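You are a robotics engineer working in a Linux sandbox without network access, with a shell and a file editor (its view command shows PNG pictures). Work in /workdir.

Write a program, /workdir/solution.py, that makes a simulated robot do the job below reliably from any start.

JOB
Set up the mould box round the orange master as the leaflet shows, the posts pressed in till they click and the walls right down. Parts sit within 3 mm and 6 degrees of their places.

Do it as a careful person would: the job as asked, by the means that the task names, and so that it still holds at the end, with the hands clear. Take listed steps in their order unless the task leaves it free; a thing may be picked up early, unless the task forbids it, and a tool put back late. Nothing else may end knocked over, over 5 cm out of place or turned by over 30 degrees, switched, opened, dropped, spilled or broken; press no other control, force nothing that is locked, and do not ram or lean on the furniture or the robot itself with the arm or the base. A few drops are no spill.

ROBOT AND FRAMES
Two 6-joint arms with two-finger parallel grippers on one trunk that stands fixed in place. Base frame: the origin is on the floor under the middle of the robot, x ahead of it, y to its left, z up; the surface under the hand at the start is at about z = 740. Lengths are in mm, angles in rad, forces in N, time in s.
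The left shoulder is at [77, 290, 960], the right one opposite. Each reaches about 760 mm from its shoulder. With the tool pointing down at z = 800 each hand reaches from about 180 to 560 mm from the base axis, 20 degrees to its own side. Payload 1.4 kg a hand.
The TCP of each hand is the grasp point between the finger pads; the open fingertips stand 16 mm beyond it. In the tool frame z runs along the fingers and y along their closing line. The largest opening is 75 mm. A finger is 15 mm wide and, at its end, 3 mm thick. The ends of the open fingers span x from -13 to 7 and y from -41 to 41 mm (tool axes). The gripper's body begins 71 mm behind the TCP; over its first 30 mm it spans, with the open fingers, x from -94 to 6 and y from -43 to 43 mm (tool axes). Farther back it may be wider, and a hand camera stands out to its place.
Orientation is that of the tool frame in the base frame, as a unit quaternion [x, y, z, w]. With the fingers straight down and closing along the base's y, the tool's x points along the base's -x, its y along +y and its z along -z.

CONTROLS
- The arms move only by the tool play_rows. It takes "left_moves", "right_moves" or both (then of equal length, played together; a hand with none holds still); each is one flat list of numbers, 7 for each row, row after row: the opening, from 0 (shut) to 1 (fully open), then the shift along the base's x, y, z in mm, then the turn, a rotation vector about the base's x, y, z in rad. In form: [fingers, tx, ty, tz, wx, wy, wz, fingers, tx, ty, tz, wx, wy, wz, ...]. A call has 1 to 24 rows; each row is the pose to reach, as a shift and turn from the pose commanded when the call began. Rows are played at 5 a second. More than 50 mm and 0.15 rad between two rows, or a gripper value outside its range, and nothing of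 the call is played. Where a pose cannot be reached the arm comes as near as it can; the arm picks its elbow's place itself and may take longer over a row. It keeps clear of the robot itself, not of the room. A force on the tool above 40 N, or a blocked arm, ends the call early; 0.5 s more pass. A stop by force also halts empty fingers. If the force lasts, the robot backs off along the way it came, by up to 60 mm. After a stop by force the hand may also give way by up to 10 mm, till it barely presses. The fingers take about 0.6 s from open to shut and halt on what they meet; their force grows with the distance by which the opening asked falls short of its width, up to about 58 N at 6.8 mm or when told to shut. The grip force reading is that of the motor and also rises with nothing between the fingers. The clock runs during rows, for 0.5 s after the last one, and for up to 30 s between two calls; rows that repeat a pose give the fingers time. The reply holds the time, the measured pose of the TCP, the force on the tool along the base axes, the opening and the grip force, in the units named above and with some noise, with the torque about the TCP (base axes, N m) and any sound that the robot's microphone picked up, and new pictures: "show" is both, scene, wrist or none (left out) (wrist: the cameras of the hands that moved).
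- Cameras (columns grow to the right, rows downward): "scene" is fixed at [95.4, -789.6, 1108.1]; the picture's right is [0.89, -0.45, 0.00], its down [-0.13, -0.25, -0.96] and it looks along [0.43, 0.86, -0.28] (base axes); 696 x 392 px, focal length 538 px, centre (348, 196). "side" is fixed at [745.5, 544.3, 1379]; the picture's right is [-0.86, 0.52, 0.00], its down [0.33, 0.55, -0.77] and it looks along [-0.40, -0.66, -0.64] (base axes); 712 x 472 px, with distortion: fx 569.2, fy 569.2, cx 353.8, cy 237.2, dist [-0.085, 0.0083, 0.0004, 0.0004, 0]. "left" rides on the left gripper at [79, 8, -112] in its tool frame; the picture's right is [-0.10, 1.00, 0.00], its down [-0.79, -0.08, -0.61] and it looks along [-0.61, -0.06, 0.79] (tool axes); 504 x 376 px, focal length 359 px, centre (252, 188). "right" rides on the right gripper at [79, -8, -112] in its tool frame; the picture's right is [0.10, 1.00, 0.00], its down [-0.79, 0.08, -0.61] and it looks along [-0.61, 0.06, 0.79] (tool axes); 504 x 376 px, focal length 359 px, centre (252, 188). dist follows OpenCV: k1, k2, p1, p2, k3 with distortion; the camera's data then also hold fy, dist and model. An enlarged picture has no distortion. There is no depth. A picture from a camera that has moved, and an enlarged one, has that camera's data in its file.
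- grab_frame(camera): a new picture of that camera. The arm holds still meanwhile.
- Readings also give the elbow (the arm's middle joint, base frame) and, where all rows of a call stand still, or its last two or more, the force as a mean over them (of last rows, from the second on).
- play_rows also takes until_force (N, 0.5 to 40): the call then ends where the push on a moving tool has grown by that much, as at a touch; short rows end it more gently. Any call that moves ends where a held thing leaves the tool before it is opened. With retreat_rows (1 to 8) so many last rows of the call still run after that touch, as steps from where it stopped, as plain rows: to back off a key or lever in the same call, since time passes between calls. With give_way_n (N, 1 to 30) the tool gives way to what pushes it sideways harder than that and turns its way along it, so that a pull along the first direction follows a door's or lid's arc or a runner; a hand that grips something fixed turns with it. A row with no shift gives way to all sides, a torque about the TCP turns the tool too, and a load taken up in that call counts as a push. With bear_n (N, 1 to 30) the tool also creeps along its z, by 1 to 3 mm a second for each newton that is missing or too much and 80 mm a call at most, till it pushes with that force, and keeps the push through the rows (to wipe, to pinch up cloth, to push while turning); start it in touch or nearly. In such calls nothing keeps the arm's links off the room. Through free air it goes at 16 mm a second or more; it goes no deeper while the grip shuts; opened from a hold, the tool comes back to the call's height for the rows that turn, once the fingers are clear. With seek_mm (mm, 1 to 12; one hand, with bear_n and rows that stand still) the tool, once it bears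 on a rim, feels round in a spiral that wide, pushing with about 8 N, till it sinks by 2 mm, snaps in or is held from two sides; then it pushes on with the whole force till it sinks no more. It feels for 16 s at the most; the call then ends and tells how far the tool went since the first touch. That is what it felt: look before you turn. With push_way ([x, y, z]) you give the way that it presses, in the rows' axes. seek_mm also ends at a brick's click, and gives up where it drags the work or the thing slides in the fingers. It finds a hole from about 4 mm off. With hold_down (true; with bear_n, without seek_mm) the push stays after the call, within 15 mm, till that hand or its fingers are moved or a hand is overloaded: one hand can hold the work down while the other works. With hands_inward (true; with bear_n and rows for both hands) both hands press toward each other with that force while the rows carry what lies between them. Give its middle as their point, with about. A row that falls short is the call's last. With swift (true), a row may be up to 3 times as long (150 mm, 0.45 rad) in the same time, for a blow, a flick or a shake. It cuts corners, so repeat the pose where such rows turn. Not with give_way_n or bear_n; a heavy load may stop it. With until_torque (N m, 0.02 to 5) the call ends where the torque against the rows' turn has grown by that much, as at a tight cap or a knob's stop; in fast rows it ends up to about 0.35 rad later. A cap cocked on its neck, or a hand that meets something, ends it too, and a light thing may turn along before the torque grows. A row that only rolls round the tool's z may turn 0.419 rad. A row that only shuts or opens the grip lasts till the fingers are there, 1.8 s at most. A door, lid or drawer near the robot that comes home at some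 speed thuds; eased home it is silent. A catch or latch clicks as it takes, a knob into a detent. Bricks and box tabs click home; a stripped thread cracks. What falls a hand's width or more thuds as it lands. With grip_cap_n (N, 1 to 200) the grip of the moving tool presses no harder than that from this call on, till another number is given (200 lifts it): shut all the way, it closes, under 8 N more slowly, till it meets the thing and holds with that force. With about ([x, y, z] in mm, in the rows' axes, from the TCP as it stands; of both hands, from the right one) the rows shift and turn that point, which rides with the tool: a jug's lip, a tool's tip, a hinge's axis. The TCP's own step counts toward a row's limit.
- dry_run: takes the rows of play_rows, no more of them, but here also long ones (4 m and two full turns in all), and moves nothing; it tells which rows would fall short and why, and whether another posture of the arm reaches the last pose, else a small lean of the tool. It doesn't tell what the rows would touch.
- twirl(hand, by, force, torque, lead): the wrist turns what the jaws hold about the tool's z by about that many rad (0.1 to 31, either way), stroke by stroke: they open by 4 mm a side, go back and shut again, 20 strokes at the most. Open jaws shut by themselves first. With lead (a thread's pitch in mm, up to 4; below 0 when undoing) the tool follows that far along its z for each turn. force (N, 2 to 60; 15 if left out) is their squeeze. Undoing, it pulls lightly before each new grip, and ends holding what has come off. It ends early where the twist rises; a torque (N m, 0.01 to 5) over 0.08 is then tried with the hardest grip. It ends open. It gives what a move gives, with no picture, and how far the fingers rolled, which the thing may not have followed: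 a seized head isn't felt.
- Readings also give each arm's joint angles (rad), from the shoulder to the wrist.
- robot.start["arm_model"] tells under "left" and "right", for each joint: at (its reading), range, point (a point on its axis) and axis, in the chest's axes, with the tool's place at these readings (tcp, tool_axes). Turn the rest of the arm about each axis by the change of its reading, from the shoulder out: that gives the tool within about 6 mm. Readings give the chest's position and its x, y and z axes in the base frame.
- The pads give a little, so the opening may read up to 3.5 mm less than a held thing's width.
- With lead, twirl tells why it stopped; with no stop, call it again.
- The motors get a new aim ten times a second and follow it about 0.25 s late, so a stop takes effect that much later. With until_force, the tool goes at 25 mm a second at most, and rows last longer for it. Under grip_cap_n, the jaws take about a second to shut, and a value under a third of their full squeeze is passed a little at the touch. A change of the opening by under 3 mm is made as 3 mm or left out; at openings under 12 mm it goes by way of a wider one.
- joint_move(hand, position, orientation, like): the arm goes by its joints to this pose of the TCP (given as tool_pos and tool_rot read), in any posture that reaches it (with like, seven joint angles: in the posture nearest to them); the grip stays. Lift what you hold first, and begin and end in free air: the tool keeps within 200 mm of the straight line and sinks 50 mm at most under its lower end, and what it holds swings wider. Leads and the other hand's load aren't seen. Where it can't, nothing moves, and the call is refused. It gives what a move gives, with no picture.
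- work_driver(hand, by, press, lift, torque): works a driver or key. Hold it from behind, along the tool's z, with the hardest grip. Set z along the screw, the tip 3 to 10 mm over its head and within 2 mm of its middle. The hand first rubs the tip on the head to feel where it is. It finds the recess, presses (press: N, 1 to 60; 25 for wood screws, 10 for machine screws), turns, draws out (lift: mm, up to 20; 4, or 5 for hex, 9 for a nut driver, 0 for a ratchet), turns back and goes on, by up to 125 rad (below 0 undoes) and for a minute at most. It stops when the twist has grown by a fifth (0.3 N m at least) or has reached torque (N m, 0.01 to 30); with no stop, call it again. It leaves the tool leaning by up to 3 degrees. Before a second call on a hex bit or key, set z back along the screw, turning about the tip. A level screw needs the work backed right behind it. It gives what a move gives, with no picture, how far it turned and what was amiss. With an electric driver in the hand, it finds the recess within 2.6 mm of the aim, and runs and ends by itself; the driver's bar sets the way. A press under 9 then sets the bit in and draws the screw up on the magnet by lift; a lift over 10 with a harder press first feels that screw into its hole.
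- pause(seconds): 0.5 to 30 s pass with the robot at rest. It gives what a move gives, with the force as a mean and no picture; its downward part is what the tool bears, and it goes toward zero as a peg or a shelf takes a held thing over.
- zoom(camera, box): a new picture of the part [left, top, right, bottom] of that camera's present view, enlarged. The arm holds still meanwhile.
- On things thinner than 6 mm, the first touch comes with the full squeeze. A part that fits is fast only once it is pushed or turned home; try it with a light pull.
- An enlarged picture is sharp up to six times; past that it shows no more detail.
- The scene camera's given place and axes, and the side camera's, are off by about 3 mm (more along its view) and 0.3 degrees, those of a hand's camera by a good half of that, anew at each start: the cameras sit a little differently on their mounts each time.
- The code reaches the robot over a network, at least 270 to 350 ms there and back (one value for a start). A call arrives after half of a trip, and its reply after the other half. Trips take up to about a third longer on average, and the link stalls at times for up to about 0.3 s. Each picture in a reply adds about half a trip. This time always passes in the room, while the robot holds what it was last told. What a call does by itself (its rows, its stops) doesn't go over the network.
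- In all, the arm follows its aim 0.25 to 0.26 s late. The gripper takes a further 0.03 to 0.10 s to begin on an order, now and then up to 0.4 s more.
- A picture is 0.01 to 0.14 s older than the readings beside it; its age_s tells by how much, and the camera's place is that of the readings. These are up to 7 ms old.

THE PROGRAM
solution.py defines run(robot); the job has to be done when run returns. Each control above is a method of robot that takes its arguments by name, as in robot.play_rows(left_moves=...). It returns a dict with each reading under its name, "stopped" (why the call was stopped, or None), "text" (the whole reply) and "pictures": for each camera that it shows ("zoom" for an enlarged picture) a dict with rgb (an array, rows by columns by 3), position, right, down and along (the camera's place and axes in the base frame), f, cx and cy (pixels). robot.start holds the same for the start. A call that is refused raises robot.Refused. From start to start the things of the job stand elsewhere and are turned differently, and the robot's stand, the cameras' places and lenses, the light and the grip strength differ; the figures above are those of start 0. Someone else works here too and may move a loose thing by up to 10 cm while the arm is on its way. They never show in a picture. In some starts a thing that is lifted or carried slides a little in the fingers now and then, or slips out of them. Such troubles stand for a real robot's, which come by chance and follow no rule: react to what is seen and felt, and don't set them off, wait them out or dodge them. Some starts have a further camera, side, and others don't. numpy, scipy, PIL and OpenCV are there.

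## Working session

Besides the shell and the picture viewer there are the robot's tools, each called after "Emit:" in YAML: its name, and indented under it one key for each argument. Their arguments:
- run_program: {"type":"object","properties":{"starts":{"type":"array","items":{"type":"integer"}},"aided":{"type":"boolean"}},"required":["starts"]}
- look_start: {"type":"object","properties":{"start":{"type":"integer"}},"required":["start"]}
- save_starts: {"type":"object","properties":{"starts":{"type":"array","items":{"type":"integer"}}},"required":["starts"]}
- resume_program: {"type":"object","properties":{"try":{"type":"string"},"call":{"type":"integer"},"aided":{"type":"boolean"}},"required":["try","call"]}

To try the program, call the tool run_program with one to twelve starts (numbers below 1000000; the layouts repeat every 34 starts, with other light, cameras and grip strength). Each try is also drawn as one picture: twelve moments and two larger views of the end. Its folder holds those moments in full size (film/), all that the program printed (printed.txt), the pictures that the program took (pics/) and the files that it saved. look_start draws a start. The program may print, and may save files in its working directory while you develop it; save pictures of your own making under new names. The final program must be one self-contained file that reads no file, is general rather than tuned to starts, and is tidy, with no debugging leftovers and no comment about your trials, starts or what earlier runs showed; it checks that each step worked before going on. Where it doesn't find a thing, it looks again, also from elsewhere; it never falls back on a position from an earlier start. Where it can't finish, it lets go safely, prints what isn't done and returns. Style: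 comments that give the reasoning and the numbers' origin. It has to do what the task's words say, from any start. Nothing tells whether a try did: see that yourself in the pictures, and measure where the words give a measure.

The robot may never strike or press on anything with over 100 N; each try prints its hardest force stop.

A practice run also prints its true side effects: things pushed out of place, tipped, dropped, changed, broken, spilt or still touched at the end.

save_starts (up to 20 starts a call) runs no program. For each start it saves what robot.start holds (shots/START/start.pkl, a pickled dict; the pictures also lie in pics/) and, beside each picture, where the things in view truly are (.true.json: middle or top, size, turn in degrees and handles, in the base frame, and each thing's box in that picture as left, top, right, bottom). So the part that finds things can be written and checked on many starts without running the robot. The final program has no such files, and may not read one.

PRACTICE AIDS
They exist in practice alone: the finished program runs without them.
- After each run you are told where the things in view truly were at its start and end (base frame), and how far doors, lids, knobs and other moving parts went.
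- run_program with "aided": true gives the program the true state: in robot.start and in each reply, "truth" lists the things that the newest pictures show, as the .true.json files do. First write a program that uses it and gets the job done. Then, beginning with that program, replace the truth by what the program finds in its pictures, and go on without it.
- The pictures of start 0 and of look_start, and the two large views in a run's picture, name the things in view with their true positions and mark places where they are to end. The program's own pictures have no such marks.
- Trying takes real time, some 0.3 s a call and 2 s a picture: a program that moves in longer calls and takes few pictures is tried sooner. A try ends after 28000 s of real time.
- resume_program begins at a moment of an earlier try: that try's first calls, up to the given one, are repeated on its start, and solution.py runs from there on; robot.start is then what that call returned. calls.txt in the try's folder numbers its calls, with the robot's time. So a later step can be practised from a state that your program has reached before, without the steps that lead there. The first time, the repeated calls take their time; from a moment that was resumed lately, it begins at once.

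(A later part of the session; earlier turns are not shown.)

```bash
cd /workdir && cat src/h_job.py
```

```text
# ---------------------------------------------------------------- the job

def like_turn(kind, T, near):
    """Of the poses that look the same as T, the one nearest to another."""
    if kind.round:
        return nudged(pose(near[:3, :3], T[:3, 3]), np.zeros(3), np.cross(near[:3, 2], T[:3, 2]))
    return max(T @ kind.turns, key=lambda U: (U[:3, :3] * near[:3, :3]).sum())


def farthest(kind, A, B):
    """How far (mm) the corner that moves most goes from one pose to the other."""
    return np.linalg.norm(apply(A, kind.corners) - apply(like_turn(kind, B, A), kind.corners), axis=1).max()


def between_pads(change):
    """Of a change of pose in the tool's axes, the part that flat pads allow: a slide along them and a turn in their plane."""
    pad = np.array([0, 0, 8.0])
    R = rot(rotvec(change[:3, :3]) * [0, 1, 0])
    return pose(R, apply(change, pad) * [1, 0, 1] - R @ pad)


class Job(Scene):

    # ------------------------------------------------------------ measuring

    def assembly(self, *but):
        shape = Shape()
        for thing in [self.plate, *self.built()]:
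            if thing not in but:
                shape.join(thing.kind.shape, inv(self.plate.T) @ thing.T)
        return shape

    def hindrances(self, view, *but):
        """What may hide something in this view, the hands and what they hold included."""
        hands = [(hand_shape(round(arm.width + 1)), arm.tool, 3.0) for arm in self.arms if np.linalg.norm((arm.tool - view.tool)[:3, 3]) > 50]
        held = [(arm.held.kind.shape, arm.part, 2.0) for arm in self.arms if arm.held and arm.held not in but]
        return self.covers(view, *but, *[arm.held for arm in self.arms]) + hands + held

    def see_plate(self, view, reach, *but):
        """The pose of the plate, with what is built on it, as this view has it; None if it isn't about where it was."""
        shape, last = self.assembly(*but), self.plate.T
        covers = self.hindrances(view, self.plate, *[thing for thing in self.built() if thing not in but])
        spread = (reach, reach, 3, 0.7, 0.7, 1.5)
        T, support = best_fit([(view, covers)], shape, last, [], spread, reach)
        if support < 0.5:
            turned = [last @ pose(rot_z(a * DEG)) for a in (-2, 0, 2)]
            T, support = best_fit([(view, covers)], shape, last, sweep(view, shape, turned, lattice(reach + 4, reach + 4, 4), covers), spread, reach)
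        self.robot.note("plate", view.side, support, self.plate.T, T, view.tool, [(t.kind.name, t.place) for t in self.built() if t not in but])  #DEV
        return T if support > 0.38 else None

    def find_plate(self):
        """Faces the plate with an empty hand; someone may have moved it by up to 10 cm."""
        for arm, turn in product([self.watcher or self.working, self.partner(self.watcher or self.working)], (0, 35, -35)):
            if not arm.held and self.turn_to(arm, self.plate.middle, 300, turn, 20):
                view = arm.picture()
                T = self.see_plate(view, 8)
                if T is None:
                    T = self.spot_plate(view, self.plate.middle, 150)
                if T is not None:
                    return self.set_plate(like_turn(PLATE, pose(rot_z(np.arctan2(T[1, 0], T[0, 0])), [*T[:2, 3], TABLE]), self.plate.T))
        raise Trouble("the base plate isn't seen")

    def see_held(self, arm, views):
        """Measures how the part sits between the fingers; while it is hidden, the last measure stands."""
        kind, axes = arm.held.kind, arm.tool[:3, :3]
        seen = [(view, self.hindrances(view, arm.held)) for view in views]
        seen = [(view, covers) for view, covers in seen if shown(view, kind.shape, arm.part, covers) > 0.2]
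        if seen:
            T, support = best_fit(seen, kind.shape, arm.part, [], (2, 1, 2, 1, 2, 1), 3, axes)
            if support < 0.55 or farthest(kind, arm.part, T) > 2.5:
                # It may have slid along the pads and turned between them.
                turned = [arm.tool @ between_pads(pose(rot([0, a * DEG, 0]))) @ arm.in_hand for a in range(-40, 41, 4)]
                others = [U for view, covers in seen for U in sweep(view, kind.shape, turned, lattice(16, 0, 20) @ axes.T, covers)]
                T, support = best_fit(seen, kind.shape, arm.part, others, (2, 1, 2, 1, 3, 1), 3, axes)
            self.robot.note("held", arm.side, kind.name, support, arm.in_hand, inv(arm.tool) @ T, arm.tool)  #DEV
            if support > 0.35:
                arm.in_hand = inv(arm.tool) @ T

    def measure(self, arm, thing, reach=4):
        """Brings a part, held or just let go, and the plate up to date, as the working arm's readings have them.

        A hand's camera judges distance badly, and sees a wall only edge-on; so the idle arm's camera watches from
        the side. Gives how well the pictures bear out the part (None if it is hidden).
        """
        views = [arm.picture()]
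        if self.watcher:
            views.append(self.watcher.zoom(np.vstack([apply(self.plate.T, PLATE.corners), apply(arm.part if arm.held else thing.T, thing.kind.corners)])))
        plates = [self.see_plate(view, r, thing) for view, r in zip(views, (reach, 7))]
        if all(T is None for T in plates):
            raise Trouble("the plate isn't where it was")
        if plates[0] is not None:
            self.set_plate(plates[0])
        if plates[-1] is None:
            views = views[:1]
        elif len(views) > 1:
            views[1].move(self.plate.T @ inv(plates[1]))
        if arm.held:
            self.see_held(arm, views)
        # Last, all is fitted together: the plate, the part, and the place of the second camera.
        T, shape, sights = arm.part if arm.held else thing.T, self.assembly(thing), []
        for i, view in enumerate(views):
            covers = self.hindrances(view, thing)
            if shown(view, thing.kind.shape, T, covers) > 0.2:
                sights.append((view, thing.kind.shape, T, covers, [1, 2][:i + 1]))
        showing = len(sights)
        sights += [(view, shape, self.plate.T, self.hindrances(view, self.plate, *[other for other in self.built() if other is not thing]), [0, 2][:i + 1])
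                   for i, view in enumerate(views) if plates[i] is not None]
        spread = (1.5, 0.7, 1.5, 1, 1.5, 1) if arm.held else (3,) * 6
        (plate, part, _), supports = fit_together(sights, [doubt(self.plate.middle, (3, 3, 2, 0.4, 0.4, 1)), doubt(apply(T, thing.kind.middle), spread, arm.tool[:3, :3]),
                                                           doubt(self.plate.middle, (3, 3, 3, 0.3, 0.3, 0.3))], 2.5 if arm.held else 4)
        self.set_plate(plate @ self.plate.T)
        if arm.held:
            arm.in_hand = inv(arm.tool) @ part @ T
        else:
            thing.T = part @ T
        self.robot.note("joint", thing.kind.name, supports, showing, T, part @ T, self.plate.T, [(v.side, v.pose) for v in views], _, [(t.kind.name, t.place) for t in self.built() if t is not thing])  #DEV
        return supports[:showing].max() if showing else None

    def offset(self, arm, place, q=None):
        """How far the held part's tip and its axes are off a place on the plate (base axes; mm, rad)."""
        tip = pose(None, arm.held.kind.tip)
        return np.r_[gap(self.plate.T @ place @ tip, arm.true.forward(arm.q if q is None else q) @ arm.in_hand @ tip)]

    def tool_at(self, arm, place, height):
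        return shifted(self.plate.T @ place, height * UP) @ inv(arm.in_hand)

    # ------------------------------------------------------------ taking a part

    def face(self, arm, tool, points, share):
        """Goes above a tool pose if that shows a share of the points; else to where the camera faces them."""
        above = arm.true.forward(arm.lifted(arm.solve(tool)[0], self.height() - 15))
        if arm.sees(above[None], points)[0] >= share:
            self.travel(arm, above)
        elif not self.turn_to(arm, points.mean(0), 240, 0, 15):
            raise Trouble("the %s arm's camera can't be brought there" % arm.side)

    def come_down(self, arm, goal):
        """Straight down onto a tool pose, by way of the travelling height if the hand isn't above it."""
        shift, turn = gap(arm.tool, goal)
        if np.hypot(*shift[:2]) > 15 or np.linalg.norm(turn) > 12 * DEG or not arm.aim_known:
            self.travel(arm, goal)
        else:
            over = shifted(goal, -min(shift[2] / 2, 0) * UP)
            arm.follow(np.vstack([arm.line(arm.tool, over), arm.line(over, goal)]), 15)

    def land(self, arm, goal):
        """The last stretch to a tool pose, with the fingertips to 2 mm: half the play that they have in a tight spot."""
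        def errors(q):
            shift, turn = gap(arm.true.forward(q) @ pose(None, [0, 0, 12]), goal @ pose(None, [0, 0, 12]))
            return np.r_[shift / 2.0, turn / (2.5 * DEG)]
        arm.straight(goal, 12)
        arm.settle(errors, 4)

    def grasp(self, move):
        arm, thing, kind = move.arm, move.thing, move.thing.kind
        planned, grip = thing.T, inv(thing.T) @ move.tool
        arm.opening = 75.0
        self.face(arm, move.tool, apply(thing.T, kind.corners), 0.9)
        if thing.place is not None:
            self.measure(arm, thing, 8)
        else:
            found = self.sighted(arm, arm.picture(), kind, thing.middle, 22, [thing])
            T = found[0][1] if found else self.confirm(arm, kind, thing.T, [thing])
            if T is None:
                raise Moved("the %s isn't where it was" % kind.name)
            thing.T = like_turn(kind, T, thing.T)
        shift, turn = gap(planned @ grip, thing.T @ grip)
        self.robot.note("take", arm.side, kind.name, planned, thing.T, grip, move.opening)  #DEV
        if np.linalg.norm(shift) > 12 or np.linalg.norm(turn) > 10 * DEG:
            raise Trouble("the %s lies otherwise than it did" % kind.name)
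        arm.opening = move.opening
        self.come_down(arm, shifted(thing.T @ grip, 30 * UP))
        T, support = self.examine(arm, kind, thing.T, [thing], False)
        self.robot.note("near", "%.2f" % (support or 0), gap(thing.T, T)[0])  #DEV
        if support is not None and (support < 0.35 or farthest(kind, thing.T, T) > 12):
            raise Trouble("the %s isn't under the hand" % kind.name)
        T = like_turn(kind, T, thing.T)
        self.land(arm, T @ grip)
        self.robot.note("landed", gap(arm.tool, T @ grip))  #DEV
        arm.grip(0.0)
        self.robot.note("gripped", arm.width, gap(arm.tool, T @ grip))  #DEV
        # The pads give, so the opening reads up to 3.5 mm less than the part's width.
        if not max(move.width - 4, 2) < arm.width < move.width + 2:
            raise Trouble("the %s wasn't gripped" % kind.name)
        arm.in_hand = between_pads(inv(arm.tool) @ T @ grip) @ inv(move.settled)
        arm.held, arm.snapped, thing.place = thing, False, None

    # ------------------------------------------------------------ setting it down

    def best_turn(self, arm, goal, on_plate, begun=None):
        """The like turn of a goal for the held part that suits the arm best, and the opening to let go with."""
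        kind = arm.held.kind
        rise, sight = (kind.entry + HOVER, landmarks(self.plate)) if on_plate else (LIFT, None)
        costs, openings = tool_costs(arm, goal @ kind.turns @ inv(arm.in_hand), round(arm.width), self.others(arm.held), rise, sight)
        if np.isinf(costs.min()):
            raise Awkward("the %s can't be set there as it is held" % kind.name)
        # A turn that has been begun with is kept as long as it can be.
        costs -= [100 * np.array_equal(turn, begun) for turn in kind.turns]
        return kind.turns[costs.argmin()], openings[costs.argmin()]

    def lower(self, arm, place, height, force):
        """Straight toward a height above the place, and on till the part bears down with this force."""
        arm.follow(arm.line(arm.tool, self.tool_at(arm, place, height)), 6, arm.leaning(apply(arm.part, arm.held.kind.tip), -force * UP))
        self.robot.note("press", force, self.offset(arm, place), "")  #DEV

    def line_up(self, arm, place):
        """Hovers where sinking by the shoulder alone will take the part's tip into its lead-in."""
        kind = arm.held.kind
        # A third of what the lead-ins take in, or less.
        limits = np.array([0.8, 0.8, 4, 1.5 * DEG, 1.5 * DEG, (20 if kind.round else 1.5 if kind is POST else 0.8) * DEG])

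        def errors(q):
            height = self.offset(arm, place, q)[2] - kind.entry
            at_entry = self.offset(arm, place, arm.sunk(q, apply(arm.in_hand, kind.tip), height))
            at_entry[2] = height - HOVER
            return at_entry / limits

        for _ in range(5):
            if _ == 0 or np.abs(errors(arm.q)).max() > 6:
                q = arm.solve(self.tool_at(arm, place, kind.entry))[0][0]
                self.come_down(arm, arm.true.forward(arm.sunk(q, apply(arm.in_hand, kind.tip), -HOVER)))
            else:
                arm.settle(errors, 5)
            self.watch(arm, place)
            self.measure(arm, arm.held)
            self.robot.note("hover", errors(arm.q))  #DEV
            if np.abs(errors(arm.q)).max() < 1.4:
                break

    def watch(self, arm, place):
        if not self.watcher:
            self.post_watcher(arm, arm.held.kind.shape, shifted(self.plate.T @ place, arm.held.kind.entry * UP),
                              np.array([self.tool_at(arm, place, height) for height in (arm.held.kind.entry, 0)]))

    def enter(self, arm, place, aside):
        """Tries to bring the held part a little way into its place, aiming `aside` of it; tells whether it went in."""
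        kind, aim = arm.held.kind, place @ pose(None, [*aside, 0])
        wall = kind in (WHITE, BLUE)
        if wall:
            # A wall has but 0.5 mm of play lengthwise. So the corner nearer the shoulder goes 7 mm ahead, in the middle
            # of its 5 mm deep slot, and is then drawn to the slot's back, which brings the other corner over its own.
            end = kind.corners[:, 0].max() * np.sign((self.plate.T @ place)[:3, 0] @ (arm.true.origin - self.plate.middle))
            aim, drawn = (aim @ pose(rot([0, 3.5 / end, 0]), [x * np.sign(end), 0, 3.5]) for x in (-1.8, 2.5))
        self.line_up(arm, aim)
        arm.sink(apply(arm.in_hand, kind.tip), self.offset(arm, aim)[2] - kind.entry + (5 if wall else 7))
        self.robot.note("sunk0", self.offset(arm, aim))  #DEV
        if wall:
            self.lower(arm, drawn, kind.entry - 12, 0)
        self.lower(arm, place, max(kind.entry - (18 if wall else 10), 0), 2)
        self.measure(arm, arm.held)
        self.robot.note("sunk", self.offset(arm, place))  #DEV
        return self.offset(arm, place)[2] < kind.inside and np.linalg.norm(self.offset(arm, place)[3:5]) < 5 * DEG

    def seat(self, arm, place):
        """Takes an entered part right down; tells whether it is there."""
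        if arm.held.kind is POST:
            # A post clicks at 16 to 20 N; at 30 N the robot calls its arm blocked.
            for force in (12, 16, 20, 24, 28):
                if not arm.snapped:
                    self.lower(arm, place, 0, force)
            return arm.snapped
        for force in (3, 6, 9):
            # Step by step, so that a part that sticks isn't leant on.
            for height in np.arange(self.offset(arm, place)[2] - 20, 0, -20):
                self.lower(arm, place, height, 0)
                if self.offset(arm, place)[2] > height + 10:
                    return False
            self.lower(arm, place, 0, force)
            self.measure(arm, arm.held)
            self.robot.note("pressed", self.offset(arm, place), arm.snapped)  #DEV
            if self.offset(arm, place)[2] < 1.5:
                return True
        return False

    def release(self, arm, opening):
        arm.relax()
        thing, arm.held.T, arm.held = arm.held, arm.part, None
        arm.grip(opening)
        arm.straight(arm.true.forward(arm.lifted(arm.q, apply(thing.T, thing.kind.corners)[:, 2].max() + 8)), 12)

    def lay_down(self, arm, goal):
        thing = arm.held
        turn, opening = self.best_turn(arm, goal, False)
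        self.travel(arm, shifted(goal @ turn @ inv(arm.in_hand), 25 * UP))
        self.see_held(arm, [arm.picture()])
        self.land(arm, shifted(goal @ turn @ inv(arm.in_hand), 6 * UP))
        arm.sink(apply(arm.in_hand, thing.kind.middle), 10)
        self.release(arm, opening)
        thing.T = levelled(thing.kind, thing.T)

    def leave(self, arm, place, opening, home):
        """Lets go of a part that is built in, and looks whether it stays in its place."""
        thing = arm.held
        thing.place = place
        self.release(arm, opening)
        arm.grip(75.0)
        thing.T = self.plate.T @ place
        support = self.measure(arm, thing)
        off = gap(self.plate.T @ place, like_turn(thing.kind, thing.T, self.plate.T @ place))
        self.robot.note("placed", thing.kind.name, support or 0, off)  #DEV
        if support is not None and (support < 0.3 or np.hypot(*off[0][:2]) > 3):
            thing.place = None
            raise Moved("the %s didn't stay in its place" % thing.kind.name)
        thing.home, thing.T = home and (thing.kind is POST or off[0][2] < 2), self.plate.T @ place

    def build_in(self, arm, place, for_good):
        """Carries the held part to a place on the plate and builds it in."""
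        kind = arm.held.kind
        turn, opening = self.best_turn(arm, self.plate.T @ place, True)
        self.travel(arm, arm.true.forward(arm.lifted(arm.solve(self.tool_at(arm, place @ turn, kind.entry + HOVER + 10))[0], self.height() - 10)))
        self.watch(arm, place @ turn)
        self.measure(arm, arm.held, 8)
        # Where the pictures mislead, they do so alike each time: later tries aim a little aside.
        for aside in ((0, 0), (0, 0), (1.7, 0), (-1.7, 0), (0, 1.7), (0, -1.7)):
            turn, opening = self.best_turn(arm, self.plate.T @ place, True, turn)
            if self.enter(arm, place @ turn, aside) and (not for_good or self.seat(arm, place @ turn)):
                return self.leave(arm, place @ turn, opening, for_good)
            arm.rise(kind.entry + HOVER - self.offset(arm, place @ turn)[2], 8)
        arm.shunned.append(self.tool_at(arm, place @ turn, 0))
        raise Awkward("the %s didn't go in" % kind.name)

    # ------------------------------------------------------------ the steps

    def todo(self):
        """The kind of part that the leaflet's next step takes, and its free places; None when all are done."""
        for kind, places in STEPS:
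            done = [thing for thing in self.built() if thing.kind is kind and thing.home]
            free = [place for place in places if not any(np.allclose(place[:, 3], thing.place[:, 3]) for thing in done)]
            if free:
                return kind, free
        return None

    def step(self, kind, places):
        if self.missing(kind):
            raise Moved("a %s is missing" % kind.name)
        parts = [thing for thing in self.things if thing.kind is kind and not thing.home]
        parts = [thing for thing in parts if thing.place is not None] or parts
        move = next_move(self.arms, self.things, parts, self.plate, places, self.bare)
        if move is None:
            raise Moved("no way was found to move a %s" % kind.name)
        self.robot.note("move", kind.name, move.arm.side, move.cost, move.hold, move.place)  #DEV
        arm, lying, old_place = move.arm, move.thing.lying, move.thing.place
        try:
            self.grasp(move)
        except Trouble:
            arm.shunned.append(move.tool)
            raise
        if old_place is not None and move.place is not None and np.allclose(old_place[:, 3], move.place[:, 3]):
            self.measure(arm, arm.held)
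            place = inv(self.plate.T) @ like_turn(kind, self.plate.T @ old_place, arm.part)
            if self.seat(arm, place):
                return self.leave(arm, place, move.opening, True)
        arm.rise(LIFT + kind.entry * (old_place is not None), 8)
        if move.place is None:
            self.lay_down(arm, move.goal)
        else:
            self.build_in(arm, move.place, not lying)
```

```bash
cd /workdir && cat src/g_scene.py src/f_arm.py
```

```text
# ---------------------------------------------------------------- knowing where things are

COUNTS = {kind: len(places) for kind, places in STEPS}
# Places to look at, each a hand's picture apart: a first round, and a second one between them.
FIRST_LOOKS = [(x, y) for y, xs in ((130, (330, 490, 650)), (350, (650, 490, 330)), (-50, (330, 490, 650)), (-250, (650, 490, 330))) for x in xs]
SECOND_LOOKS = [(x, y) for y in (460, 240, 40, -150, -350) for x in (260, 410, 570, 720)]
FLOOR = np.array([(x, y, TABLE) for x in range(150, 720, 6) for y in range(-380, 550, 6)])


def flipped(T, middle):
    """A lying post looks much the same end for end, about its own middle or about that of its slotted part."""
    return nudged(T @ pose(None, middle * UP), np.zeros(3), np.pi * UP) @ pose(None, -middle * UP)


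def levelled(kind, T):
    """The pose with its tilt taken out, if it is near one of the kind's ways to rest."""
    ups = [rest[2, :3] @ turn[:3, :3] for rest in kind.rests for turn in kind.turns]
    up = T[:3, :3] @ max(ups, key=lambda up: up @ T[2, :3])
    if up[2] < np.cos(8 * DEG):
        return T
    return nudged(T @ pose(None, kind.middle), np.zeros(3), np.cross(up, UP)) @ pose(None, -kind.middle)


class Scene:
    """The arms' cameras, and what they have shown of the things on the table."""

    def __init__(self, robot):
        self.robot = robot
        self.arms = [Arm(robot, "left"), Arm(robot, "right")]
        self.things, self.plate, self.wood = [], None, np.zeros(len(FLOOR), bool)
        self.working, self.parked, self.watcher = self.arms[0], None, None

    def partner(self, arm):
        return self.arms[arm is self.arms[0]]

    def others(self, *some):
        return [thing for thing in self.things if thing not in some]

    def built(self):
        return [thing for thing in self.things if thing.place is not None]

    def height(self):
        """A height at which the hand clears everything; a post in its holder is the tallest loose thing."""
        resting = self.others(*[arm.held for arm in self.arms])
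        return max([TABLE + 76] + [apply(thing.T, thing.kind.corners)[:, 2].max() for thing in resting]) + 28

    def park(self, arm):
        """Beside the robot and high up, out of the other arm's way."""
        side = np.sign(arm.true.origin[1])
        if self.parked is not arm:
            arm.travel(pose(rot_z(0.5 * side) @ np.diag([-1.0, 1, -1]), [290, 440 * side, 960]), self.height())
        self.parked, self.watcher = arm, None

    def travel(self, arm, goal):
        self.park(self.partner(arm))
        self.working = arm
        arm.travel(goal, self.height())

    def post_watcher(self, arm, shape, T, tools):
        """Brings the idle arm's camera to where it sees a shape at T from another side than the working arm's does.

        It keeps 50 mm clear of the working arm, as that stands and at the given tool poses.
        """
        other, middle = self.partner(arm), apply(T, shape.points.mean(0))
        target, own = (middle + self.plate.middle) / 2, unit((middle - (tools[0] @ arm.mount)[:3, 3])[:2])
        poses = np.array([other.aimed(target, azimuth * DEG, slant, distance)
                          for azimuth in range(-135, 136, 15) for slant in (30, 43, 56) for distance in (330, 390, 450, 510)])
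        q, margin = other.solve(poses)
        balls, radii = arm.body(np.vstack([arm.q, arm.solve(tools)[0]]))
        covers = [(hand_shape(round(arm.width)), tools[0], 3.0), *[(thing.kind.shape, thing.T, 0.0) for thing in self.built()]]
        merits = np.zeros(len(poses))
        for i in np.flatnonzero((margin > 0.05) & (other.lowest(poses) > self.height())):
            other.lens.pose = poses[i] @ other.mount
            ray = middle - other.lens.pose[:3, 3]
            merits[i] = shown(other.lens, shape, T, covers) * (0.3 + abs(own[0] * ray[1] - own[1] * ray[0]) / np.linalg.norm(ray)) / np.linalg.norm(ray)
        for i in np.argsort(-merits)[:np.count_nonzero(merits)]:
            points, sizes = other.body(np.linspace(other.q, q[i], 4)[1:])
            if (np.linalg.norm(points[:, None] - balls, axis=2) - sizes[:, None] - radii).min() > 50:
                self.parked = None
                other.travel(poses[i], self.height())
                self.watcher = other
                return

    def turn_to(self, arm, target, *how):
        """Brings the arm's camera to bear on a point; tells whether the arm can do so."""
        goal = arm.facing(self.height() - 20, np.asarray(target, float), *how)
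        if goal is not None:
            if not arm.held:
                arm.opening = 75.0
            self.travel(arm, goal)
        return goal is not None

    def nearer_arm(self, point):
        return min(self.arms, key=lambda arm: np.linalg.norm(arm.true.origin[:2] - point[:2]) - 120 * (arm is self.working))

    def covers(self, view, *but):
        """What may hide something in this view; the margins allow for the doubt about its place."""
        return [(thing.kind.shape, thing.T, 1.0) for thing in self.others(*but)
                if view.inside(view.project(thing.middle), -view.f / 3)]

    def set_plate(self, T):
        self.plate.T = T
        for thing in self.built():
            thing.T = T @ thing.place

    # ------------------------------------------------------------ the arms' own errors

    def spot_plate(self, view, centre, radius):
        """The plate's pose in a wide picture whose camera may be some degrees off, or None."""
        fits = [fit([(view, [])], PLATE.shape, T, (20, 20, 12, 3, 3, 4), reach)
                for score, T in search(view, PLATE, centre, radius, 5.0, 3) if score > 0.3 for reach in (16, 8)]
        T, support = max(fits, key=lambda found: found[1], default=(None, 0))
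        self.robot.note("spot", support, T)  #DEV
        return T if support > 0.45 else None

    def calibrate(self):
        """Sees the plate from seven postures of each arm and finds the joints' errors that make them agree."""
        for arm in self.arms:
            if not arm.find_mount(arm.view(self.robot.start["pictures"][arm.side])):
                arm.grip(75.0)
                arm.find_mount(arm.picture())
        for _ in range(3):
            sightings, T = [], None
            for x, y in sorted(FIRST_LOOKS + SECOND_LOOKS + [(450, 0)], key=lambda at: np.hypot(at[0] - 450, at[1]))[:12]:
                arm = self.nearer_arm(np.array([x, y + 1]))
                if T is None and self.turn_to(arm, [x, y, TABLE], 400, 0, 15):
                    T = self.spot_plate(arm.picture(), np.array([x, y]), 220)
            if T is None:
                continue
            for arm in self.arms:
                for how in ((290, 0, 25, 0), (250, 35, 35, 15), (250, -35, 35, -15), (260, 0, 52, 0),
                            (250, 0, 15, 60), (250, 0, 15, -60), (330, 0, 35, 0)):
                    if self.turn_to(arm, [*T[:2, 3], TABLE + PLATE_TOP], *how):
                        view = arm.picture()
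                        seen = self.spot_plate(view, T[:2, 3], 140)
                        if seen is not None:
                            sightings.append((arm, view.q, inv(view.pose) @ seen))
                            self.agree(sightings)
                            T = arm.true.forward(view.q) @ arm.mount @ sightings[-1][2]
            if all(sum(arm is s[0] for s in sightings) >= 4 for arm in self.arms):
                T, misses = self.agree(sightings)
                print("cal", len(sightings), misses.round(1), [(a.true.offsets / DEG).round(1) for a in self.arms])  #DEV
                # The joints' play leaves about 1 mm; far more means that the plate was moved meanwhile.
                if np.sort(misses)[-2] < 4:
                    self.plate = Thing(PLATE, T)
                    self.things.append(self.plate)
                    return
        raise Trouble("the base plate wasn't found")

    def agree(self, sightings):
        """Sets the joints' offsets; gives the plate's pose and how far (mm) each sighting misses it."""
        def seen():
            return [arm.true.forward(q) @ arm.mount @ T for arm, q, T in sightings]

        def plate(x):
            return pose(rot_z(x[14] * DEG), [x[12], x[13], TABLE])

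        def misses(x):
            for arm, offsets in zip(self.arms, x[:12].reshape(2, 6)):
                arm.true.set_offsets(offsets * DEG)
            # A turn counts as it would at 300 mm; the plate looks the same turned by half a turn.
            gaps = [np.r_[gap(plate(x), T @ PLATE.turns[int(T[:3, 0] @ plate(x)[:3, 0] < 0)])] for T in seen()]
            return np.r_[(gaps * np.array([1, 1, 1, 300, 300, 300])).ravel(), x[:12] / np.tile([0.8, 0.6, 0.7, 2, 2, 2.5], 2)]

        last = seen()[-1]
        first = np.r_[np.zeros(12), last[:2, 3], np.arctan2(last[1, 0], last[0, 0]) / DEG]
        x = least_squares(misses, first, loss="soft_l1", max_nfev=40).x
        return plate(x), np.sqrt((misses(x)[:-12].reshape(-1, 6) ** 2).mean(1))

    # ------------------------------------------------------------ the parts

    def examine(self, arm, kind, T, but=(), either_way=True):
        """Fits a thing that may lie at T in an enlarged picture: its pose, and how well the edges bear it out (None if it is hidden)."""
        view = arm.zoom(apply(T, kind.corners))
        covers, spread = self.covers(view, *but), (5, 5, 2, 1.5, 1.5, 4)
        if shown(view, kind.shape, T, covers) < 0.2:
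            return T, None
        starts = [T, flipped(T, 23.5), flipped(T, 28)] if kind is POST and abs(T[2, 2]) < 0.5 and either_way else [T]
        fits = [fit([(view, covers)], kind.shape, start, spread, reach) for start in starts for reach in (5, 2.5)]
        if 0.15 < max(support for _, support in fits) < 0.65:
            fits += [fit([(view, covers)], kind.shape, shifted(start, step * way), spread, 3)
                     for start in starts[:2] for way in view.pose[:3, :2].T for step in (-4.5, 4.5)]
        self.robot.note("examine", arm.side, kind.name, T, fits, view.tool)  #DEV
        T, support = max(fits, key=lambda found: found[1])
        return levelled(kind, T), support

    def taken(self, kind, T, but=()):
        """Whether a known thing is where this one is supposed to be; holders do hold things."""
        middle = apply(T, kind.middle)
        return any(np.linalg.norm(thing.middle - middle) < 18 if thing.kind is kind else
                   thing.kind.shape.distance(apply(inv(thing.T), middle[None]))[0] < 0 for thing in self.others(*but))

    def missing(self, kind):
        return COUNTS[kind] - sum(thing.kind is kind for thing in self.things)

    def sighted(self, arm, view, kind, centre, radius, but=()):
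        """What the arm's present view shows of a kind, besides the known things, as (merit, pose), best first."""
        found = []
        for score, T in search(view, kind, centre, radius, 2.8):
            reach = min(np.linalg.norm(apply(T, kind.middle) - other.true.origin) for other in self.arms)
            if score > 0.4 and reach < 760 and not self.taken(kind, T, but) and len(found) <= COUNTS[kind]:
                T, support = self.examine(arm, kind, T, but)
                self.robot.note("cand", arm.side, kind.name, score, support or 0, T)  #DEV
                if support and support > 0.4:
                    found.append((score * support, T))
        return sorted(found, key=lambda entry: -entry[0])

    def confirm(self, arm, kind, T, but=()):
        """Looks from another side, where a picture or a shadow no longer fits. Gives the thing's pose, or None."""
        middle = apply(T, kind.middle)
        for turn in (40, -40, 0):
            if self.turn_to(arm, middle, 240, turn, 25):
                for merit, again in self.sighted(arm, arm.picture(), kind, middle, 16, but)[:1]:
                    self.robot.note("confirm", kind.name, merit, np.linalg.norm(apply(again, kind.middle) - middle), again)  #DEV
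                    if merit > 0.28 and np.linalg.norm(apply(again, kind.middle) - middle) < 10:
                        return again
                if turn < 0:
                    break
        return None

    def survey(self, looks, holders):
        """Looks at places in turn for the missing parts; notes what looks like holders, and where bare wood shows."""
        for x, y, turn in looks:
            wanted, arm = [kind for kind in COUNTS if self.missing(kind)], self.arms[0] if y > 20 else self.arms[1]
            if (wanted or turn == 0) and self.turn_to(arm, [x, y, TABLE], 340, turn, 5):
                view, centre = arm.picture(), np.array([x, y])
                pixels = view.project(FLOOR)
                self.wood |= view.inside(pixels) & (sample(view.clear(), pixels) > 0.5) & (np.abs(sample(view.tints(), pixels)) < [0.08, 0.15, 0.6]).all(1)
                for kind in holders:
                    holders[kind] += search(view, kind, centre, 300, 4.0, 3)
                found = [(*entry, kind) for kind in wanted for entry in self.sighted(arm, view, kind, centre, 260)]
                for _, T, kind in sorted(found, key=lambda entry: -entry[0]):
                    T = self.confirm(arm, kind, T) if self.missing(kind) and not self.taken(kind, T) else None
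                    if T is not None and not self.taken(kind, T):
                        self.things.append(Thing(kind, T))

    def bare(self, spot, radius):
        """Whether nothing unknown lies round a spot of the table."""
        return self.wood[np.hypot(*(FLOOR - spot)[:, :2].T) < radius].mean() > 0.92

    def find_all(self):
        """Finds the loose parts anew, and the holders, which only have to be kept clear of."""
        old_rack = [thing for thing in self.things if thing.kind is WALL_HOLDER]
        self.things, holders = [self.plate, *self.built()], {POST_HOLDER: [], FUNNEL_HOLDER: []}
        self.wood[:] = False
        self.survey([(x, y, 0) for x, y in FIRST_LOOKS] + [(x, y, 20) for x, y in SECOND_LOOKS], holders)
        # The four walls stand in a row in their holder.
        walls = [thing for thing in self.others(*self.built()) if thing.kind in (WHITE, BLUE) and not thing.lying]
        if len(walls) == 4 and not old_rack:
            yaw = np.angle(sum((wall.T[0, 0] + 1j * wall.T[1, 0]) ** 2 for wall in walls)) / 2
            old_rack = [Thing(WALL_HOLDER, pose(rot_z(yaw), [*np.mean([wall.middle for wall in walls], 0)[:2], TABLE]))]
        self.things += old_rack
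        for kind, found in holders.items():
            strangers = np.array([[*thing.middle[:2], TABLE + 10] for thing in self.things if thing.kind is not (POST if kind is POST_HOLDER else FUNNEL)])
            found = [(sum(score for score, U in found if np.linalg.norm((U - T)[:3, 3]) < 10), T) for _, T in found
                     if kind.bulk.distance(apply(inv(T), strangers)).min() > 0]
            self.things += [Thing(kind, T) for _, T in sorted(found, key=lambda entry: -entry[0])[:1]]
        for thing in self.things:
            self.wood |= thing.kind.bulk.distance(apply(inv(thing.T), FLOOR + 10 * UP)) < 12


# ---------------------------------------------------------------- moving an arm

class Trouble(Exception):
    """A move didn't go as planned; the job looks again and makes a new plan."""


class Moved(Trouble):
    """The things aren't as they were last seen, and have to be found anew."""


class Awkward(Trouble):
    """The part in the hand can't be brought to its place with this hold."""


class Arm:
    """One arm. Its commands are kept as joint angles, since friction and give are the joints' own."""
    # Measured on the robot. A sliding joint stops LAG short of its aim, give or take SCATTER.
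    LAG = np.array([0.26, 0.78, 0.45, 0.36, 0.36, 0.32]) * DEG
    SCATTER = np.array([0.12, 0.25, 0.3, 0.2, 0.15, 0.15]) * DEG
    STIFFNESS = np.array([75, 75, 75, 11, 11, 11]) * 1000.0        # N mm per rad that the aim lies off
    GAINS = np.array([-0.55, 0, -0.5, -0.9, -0.2, 0]) * DEG     # play and sag, see Kinematics.errors

    def __init__(self, robot, side):
        self.robot, self.side = robot, side
        self.motors = Kinematics(robot.start, side)                 # as the robot reckons
        self.true = Kinematics(robot.start, side, self.GAINS)       # with the errors that the pictures show
        self.solve = self.true.inverse
        self.held, self.in_hand, self.snapped = None, None, False
        self.shunned = []           # tool poses at which something has gone wrong
        self.read(robot.start)
        self.aim, self.aim_known, self.opening = self.q, False, 75.0
        self.lens = View(robot.start["pictures"][side])
        read_tool = pose(Rotation.from_quat(robot.start[side + "_tool_rot"]).as_matrix(), robot.start[side + "_tool_pos"])
        self.given_mount = self.mount = inv(read_tool) @ self.lens.pose

    def read(self, reply):
        self.q = np.array(reply[self.side + "_joint angles"])[Kinematics.USED]
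        self.width = reply[self.side + "_gripper_width"]
        self.snapped |= "snap" in reply.get("text", "")

    @property
    def tool(self):
        return self.true.forward(self.q)

    @property
    def part(self):
        return self.tool @ self.in_hand

    def play(self, aims, **options):
        """Plays joint aims, one a row; steps over the limit for a row are split."""
        rows = []
        low = self.motors.low.copy()
        low[2] = Kinematics.LEAST_BEND - np.arctan2(*Kinematics.FORE) + np.pi / 2 - 0.03
        aims = np.clip(aims, low + 0.005, self.motors.high - 0.005)
        for a, b in zip([self.aim, *aims], aims):
            shift, turn = gap(self.motors.forward(a), self.motors.forward(b))
            n = 1 + int(max(np.linalg.norm(shift) / 46, np.linalg.norm(turn) / 0.14))
            rows += list(np.linspace(a, b, n + 1)[1:])
        for first in range(0, len(rows), 24):
            start, some = self.motors.forward(self.aim), rows[first:first + 24]
            moves = [float(v) for T in self.motors.chain(some)[0] for v in np.r_[self.opening / 75, np.r_[gap(start, T)]]]
            reply = self.robot.play_rows(**{self.side + "_moves": moves}, **options)
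            self.read(reply)
            if reply["stopped"]:
                # The robot has set its own aim near where the arm stands.
                self.aim, self.aim_known = self.q, False
                raise Trouble("the %s arm stopped: %s" % (self.side, reply["stopped"]))
            self.aim = some[-1]

    def take_aim(self):
        """In free air: rows are relative to the robot's aim, which only joint_move sets outright."""
        T = self.motors.forward(self.aim)
        try:
            self.read(self.robot.joint_move(hand=self.side, position=T[:3, 3].tolist(),
                                            orientation=Rotation.from_matrix(T[:3, :3]).as_quat().tolist(),
                                            like=np.insert(self.aim, 2, 0).tolist()))
            self.aim_known = True
        except self.robot.Refused:
            pass

    def leaning(self, point, force):
        """How far the aims must lie beyond the joints for a point of the hand to push with this force."""
        return self.true.jacobian(self.q, point)[:3].T @ force / self.STIFFNESS

    def follow(self, path, step=40.0, lean=np.zeros(6)):
        """Goes along joint angles (n, 6) at about `step` mm a row, each aim led by its joint's lag."""
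        path = np.vstack([self.q, path])
        tools = self.true.chain(path)[0]
        turns = np.linalg.norm(np.diff(path, axis=0), axis=1)
        way = np.r_[0, np.cumsum(np.maximum(np.linalg.norm(np.diff(tools[:, :3, 3], axis=0), axis=1), 300 * turns) + 1e-6)]
        n = int(np.ceil(way[-1] / step)) + 2
        speed = np.minimum(np.minimum(np.arange(n) + 1, n - np.arange(n)), 3.0)
        stops = np.r_[0, np.cumsum(speed)] * way[-1] / speed.sum()
        rows = np.stack([np.interp(stops, way, joint) for joint in path.T], 1)
        aims, lead, turned = [], np.zeros(6), rows[0]
        for row in rows[1:]:
            # A joint that has hardly anywhere to go is left sticking where it is.
            going = np.abs(row - turned) > 0.15 * DEG
            lead, turned = np.where(going, np.sign(row - turned) * self.LAG, lead), np.where(going, row, turned)
            aims.append(row + lead + lean)
        self.play(aims + aims[-1:] * 2)         # the arm needs 0.9 s to come to rest

    def line(self, start, end):
        """Joint angles along the straight way between two tool poses."""
        return self.solve([between(start, end, s) for s in np.linspace(0, 1, 9)[1:]])[0]

    def straight(self, goal, step=20.0, **options):
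        self.follow(self.line(self.tool, goal), step, **options)

    def rise(self, height, step=20.0):
        self.straight(shifted(self.tool, height * UP), step)

    def lowest(self, tools):
        """How high the hand and what it holds are at their lowest, over the table or the robot's platform."""
        points = np.vstack(hand_solids(self.opening) + ([apply(self.in_hand, self.held.kind.corners)] if self.held else []))
        world = points @ tools[:, :3, :3].transpose(0, 2, 1) + tools[:, None, :3, 3]
        return (world[:, :, 2] - 70 * np.clip((195 - world[:, :, 0]) / 20, 0, 1)).min(1)

    def lifted(self, q, height):
        """The same postures, raised as far as needed to clear a height; at full reach they come inward."""
        tools = self.true.chain(q)[0]
        for _ in range(3):
            tools[:, 2, 3] += np.maximum(height - self.lowest(self.true.chain(q)[0]), 0)
            q = self.solve(tools)[0]
        return q

    def travel(self, goal, height):
        """Up to a height that clears the things, across by the joints, and down to the goal."""
        if not self.aim_known:
            self.straight(self.true.forward(self.lifted(self.q, height)))
            self.take_aim()
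        across = self.lifted(np.linspace(*self.lifted(np.vstack([self.q, self.solve(goal)[0]]), height), 25), height)
        first, last = self.true.chain(across[[0, -1]])[0]
        self.follow(np.vstack([self.line(self.tool, first), across, self.line(last, goal)]))
        self.aim_known &= np.abs(self.aim - self.q).max() < 2.5 * DEG

    def nudge(self, errors, held_still=()):
        """One small move that makes errors(q) least; a joint that moves lands a little off, so few are moved."""
        now = errors(self.q)
        slopes = np.stack([(errors(self.q + 1e-3 * e) - now) / 1e-3 for e in np.eye(6)], 1)
        best, least = np.zeros(6), np.inf
        for moved in np.array(list(product((False, True), repeat=6))[1:]):
            if not moved[list(held_still)].any():
                A = slopes[:, moved]
                turn = np.linalg.solve(A.T @ A + np.eye(moved.sum()) / (6 * DEG) ** 2, -A.T @ now)
                cost = ((now + A @ turn) ** 2).sum() + ((A * self.SCATTER[moved]) ** 2).sum()
                if cost < least:
                    best, least = np.zeros(6), cost
                    best[moved] = turn
        aim = self.q + best + np.sign(best) * self.LAG
        # A joint that stuck though it was asked the same way before is asked a little harder.
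        stuck = np.sign(best) * (self.aim - aim) > -0.1 * DEG
        self.play([np.where(stuck & (best != 0), self.aim + np.sign(best) * 0.15 * DEG, aim)] * 3)

    def settle(self, errors, tries):
        """Nudges till no error is over 1; tells whether that was reached."""
        for _ in range(tries):
            if np.abs(errors(self.q)).max() < 1:
                return True
            self.robot.note("nudge", errors(self.q))  #DEV
            self.nudge(errors)
        return np.abs(errors(self.q)).max() < 1

    def sunk(self, q, point, depth):
        """The joint angles at which the shoulder alone has lowered a point (tool axes) by `depth`."""
        rate = self.true.jacobian(q, apply(self.true.forward(q), point))[2, 1]
        return q - np.eye(6)[1] * depth / rate

    def sink(self, point, depth):
        """Lowers by the shoulder alone: the other joints stick, so the way is an arc that is known exactly."""
        goal = self.aim.copy()
        goal[1] = self.sunk(self.q, point, depth)[1] + self.LAG[1]
        self.play([*np.linspace(self.aim, goal, 6)[1:], goal, goal])

    def relax(self):
        """Takes the aim back to where the arm stands, so that it won't jump when the fingers open."""
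        self.play([*np.linspace(self.aim, self.q, 4)[1:], self.q])

    def grip(self, opening, **options):
        self.opening = opening
        self.play([self.aim], **options)

    def aimed(self, target, azimuth, slant, distance, roll=0.0):
        """Tool pose that shows the target clear of the fingers, in the middle of the picture's upper half."""
        ray = unit(self.mount[:3, :3] @ [0, -0.24, 1])
        R = rot_z(azimuth) @ rot([0, np.arcsin(-ray[0]) - slant * DEG, 0]) @ np.diag([-1.0, 1, -1]) @ rot(roll * DEG * ray)
        return pose(R, target - R @ (self.mount[:3, 3] + distance * ray))

    def facing(self, height, target, distance, turn=0.0, slant=0.0, roll=0.0):
        """Tool pose within reach that shows the target, with the hand above a height (None if there is none).

        It looks `turn` degrees aside from the shoulder's line, from at least that distance and `slant` off the vertical.
        """
        azimuth = np.arctan2(*(target - self.true.origin)[1::-1]) + turn * DEG
        for steep, back in sorted(product(np.arange(slant, 70, 5), range(0, 200, 20)), key=lambda way: way[0] + way[1] / 5):
            T = self.aimed(target, azimuth, steep, distance + back, roll)
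            if self.solve(T)[1][0] > 0.05 and self.lowest(T[None])[0] > height:
                return T
        return None

    def body(self, q):
        """Balls (middles, radii) that hold the arm and its hand in each of these postures."""
        tools, joints, _ = self.true.chain(q)
        links = np.concatenate([np.linspace(joints[:, k], joints[:, k + 1], 7) for k in (1, 2, 3)]).reshape(-1, 3)
        hand = np.vstack([apply(T, hand_points(75)[0][::25]) for T in tools])
        return np.vstack([links, hand]), np.r_[np.full(len(links), 60.0), np.full(len(hand), 12.0)]

    def sees(self, tools, points):
        """For each tool pose the share of the points that lie in the camera's picture; a grazing sight counts less."""
        cameras = tools @ self.mount
        rays = points - cameras[:, None, :3, 3]
        steep = np.clip(-2 * unit(rays)[:, :, 2], 0, 1) ** 2
        return (self.lens.inside(self.lens.pixels(rays @ cameras[:, :3, :3]), 8) * steep).mean(1)

    def view(self, picture):
        """The picture, with the camera where it truly is."""
        view = View(picture)
        view.q = self.motors.inverse(view.pose @ inv(self.given_mount))[0][0]
        view.tool = self.true.forward(view.q)
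        view.side = self.side  #DEV
        view.pose = view.tool @ self.mount
        # The fingers recede behind their pads, so a thin wall shows between them to its far end.
        view.covers = [(hand_shape(round(max(self.width + 1, 9))), view.tool, 0.0 if self.held else 1.5)]
        return view

    def picture(self):
        return self.view(self.robot.grab_frame(camera=self.side)["pictures"][self.side])

    def zoom(self, points, most=4.0):
        """An enlarged picture that holds the points, as far as the camera sees them."""
        self.lens.pose, size = self.tool @ self.mount, self.lens.size
        pixels = np.clip(self.lens.project(points), 0, size)
        share = np.clip(((np.ptp(pixels, axis=0) + 24) / size).max(), 1 / most, 1)
        if share > 0.85:
            return self.picture()
        corner = np.clip((pixels.min(0) + pixels.max(0) - share * size) / 2, 0, (1 - share) * size)
        box = [int(v) for v in (*corner, *(corner + share * size))]
        return self.view(self.robot.zoom(camera=self.side, box=box)["pictures"]["zoom"])

    def find_mount(self, view):
        """The open fingers show how far the camera sits from its given place. Tells whether they did."""
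        view.covers = []
        T, support = fit([(view, [])], finger_edges(), view.tool, (2, 2, 2, 0.15, 0.15, 0.15), 5, view.tool[:3, :3])
        if support > 0.6:
            self.mount = pose(None, -(inv(view.tool) @ T)[:3, 3]) @ self.mount
        return support > 0.6
```

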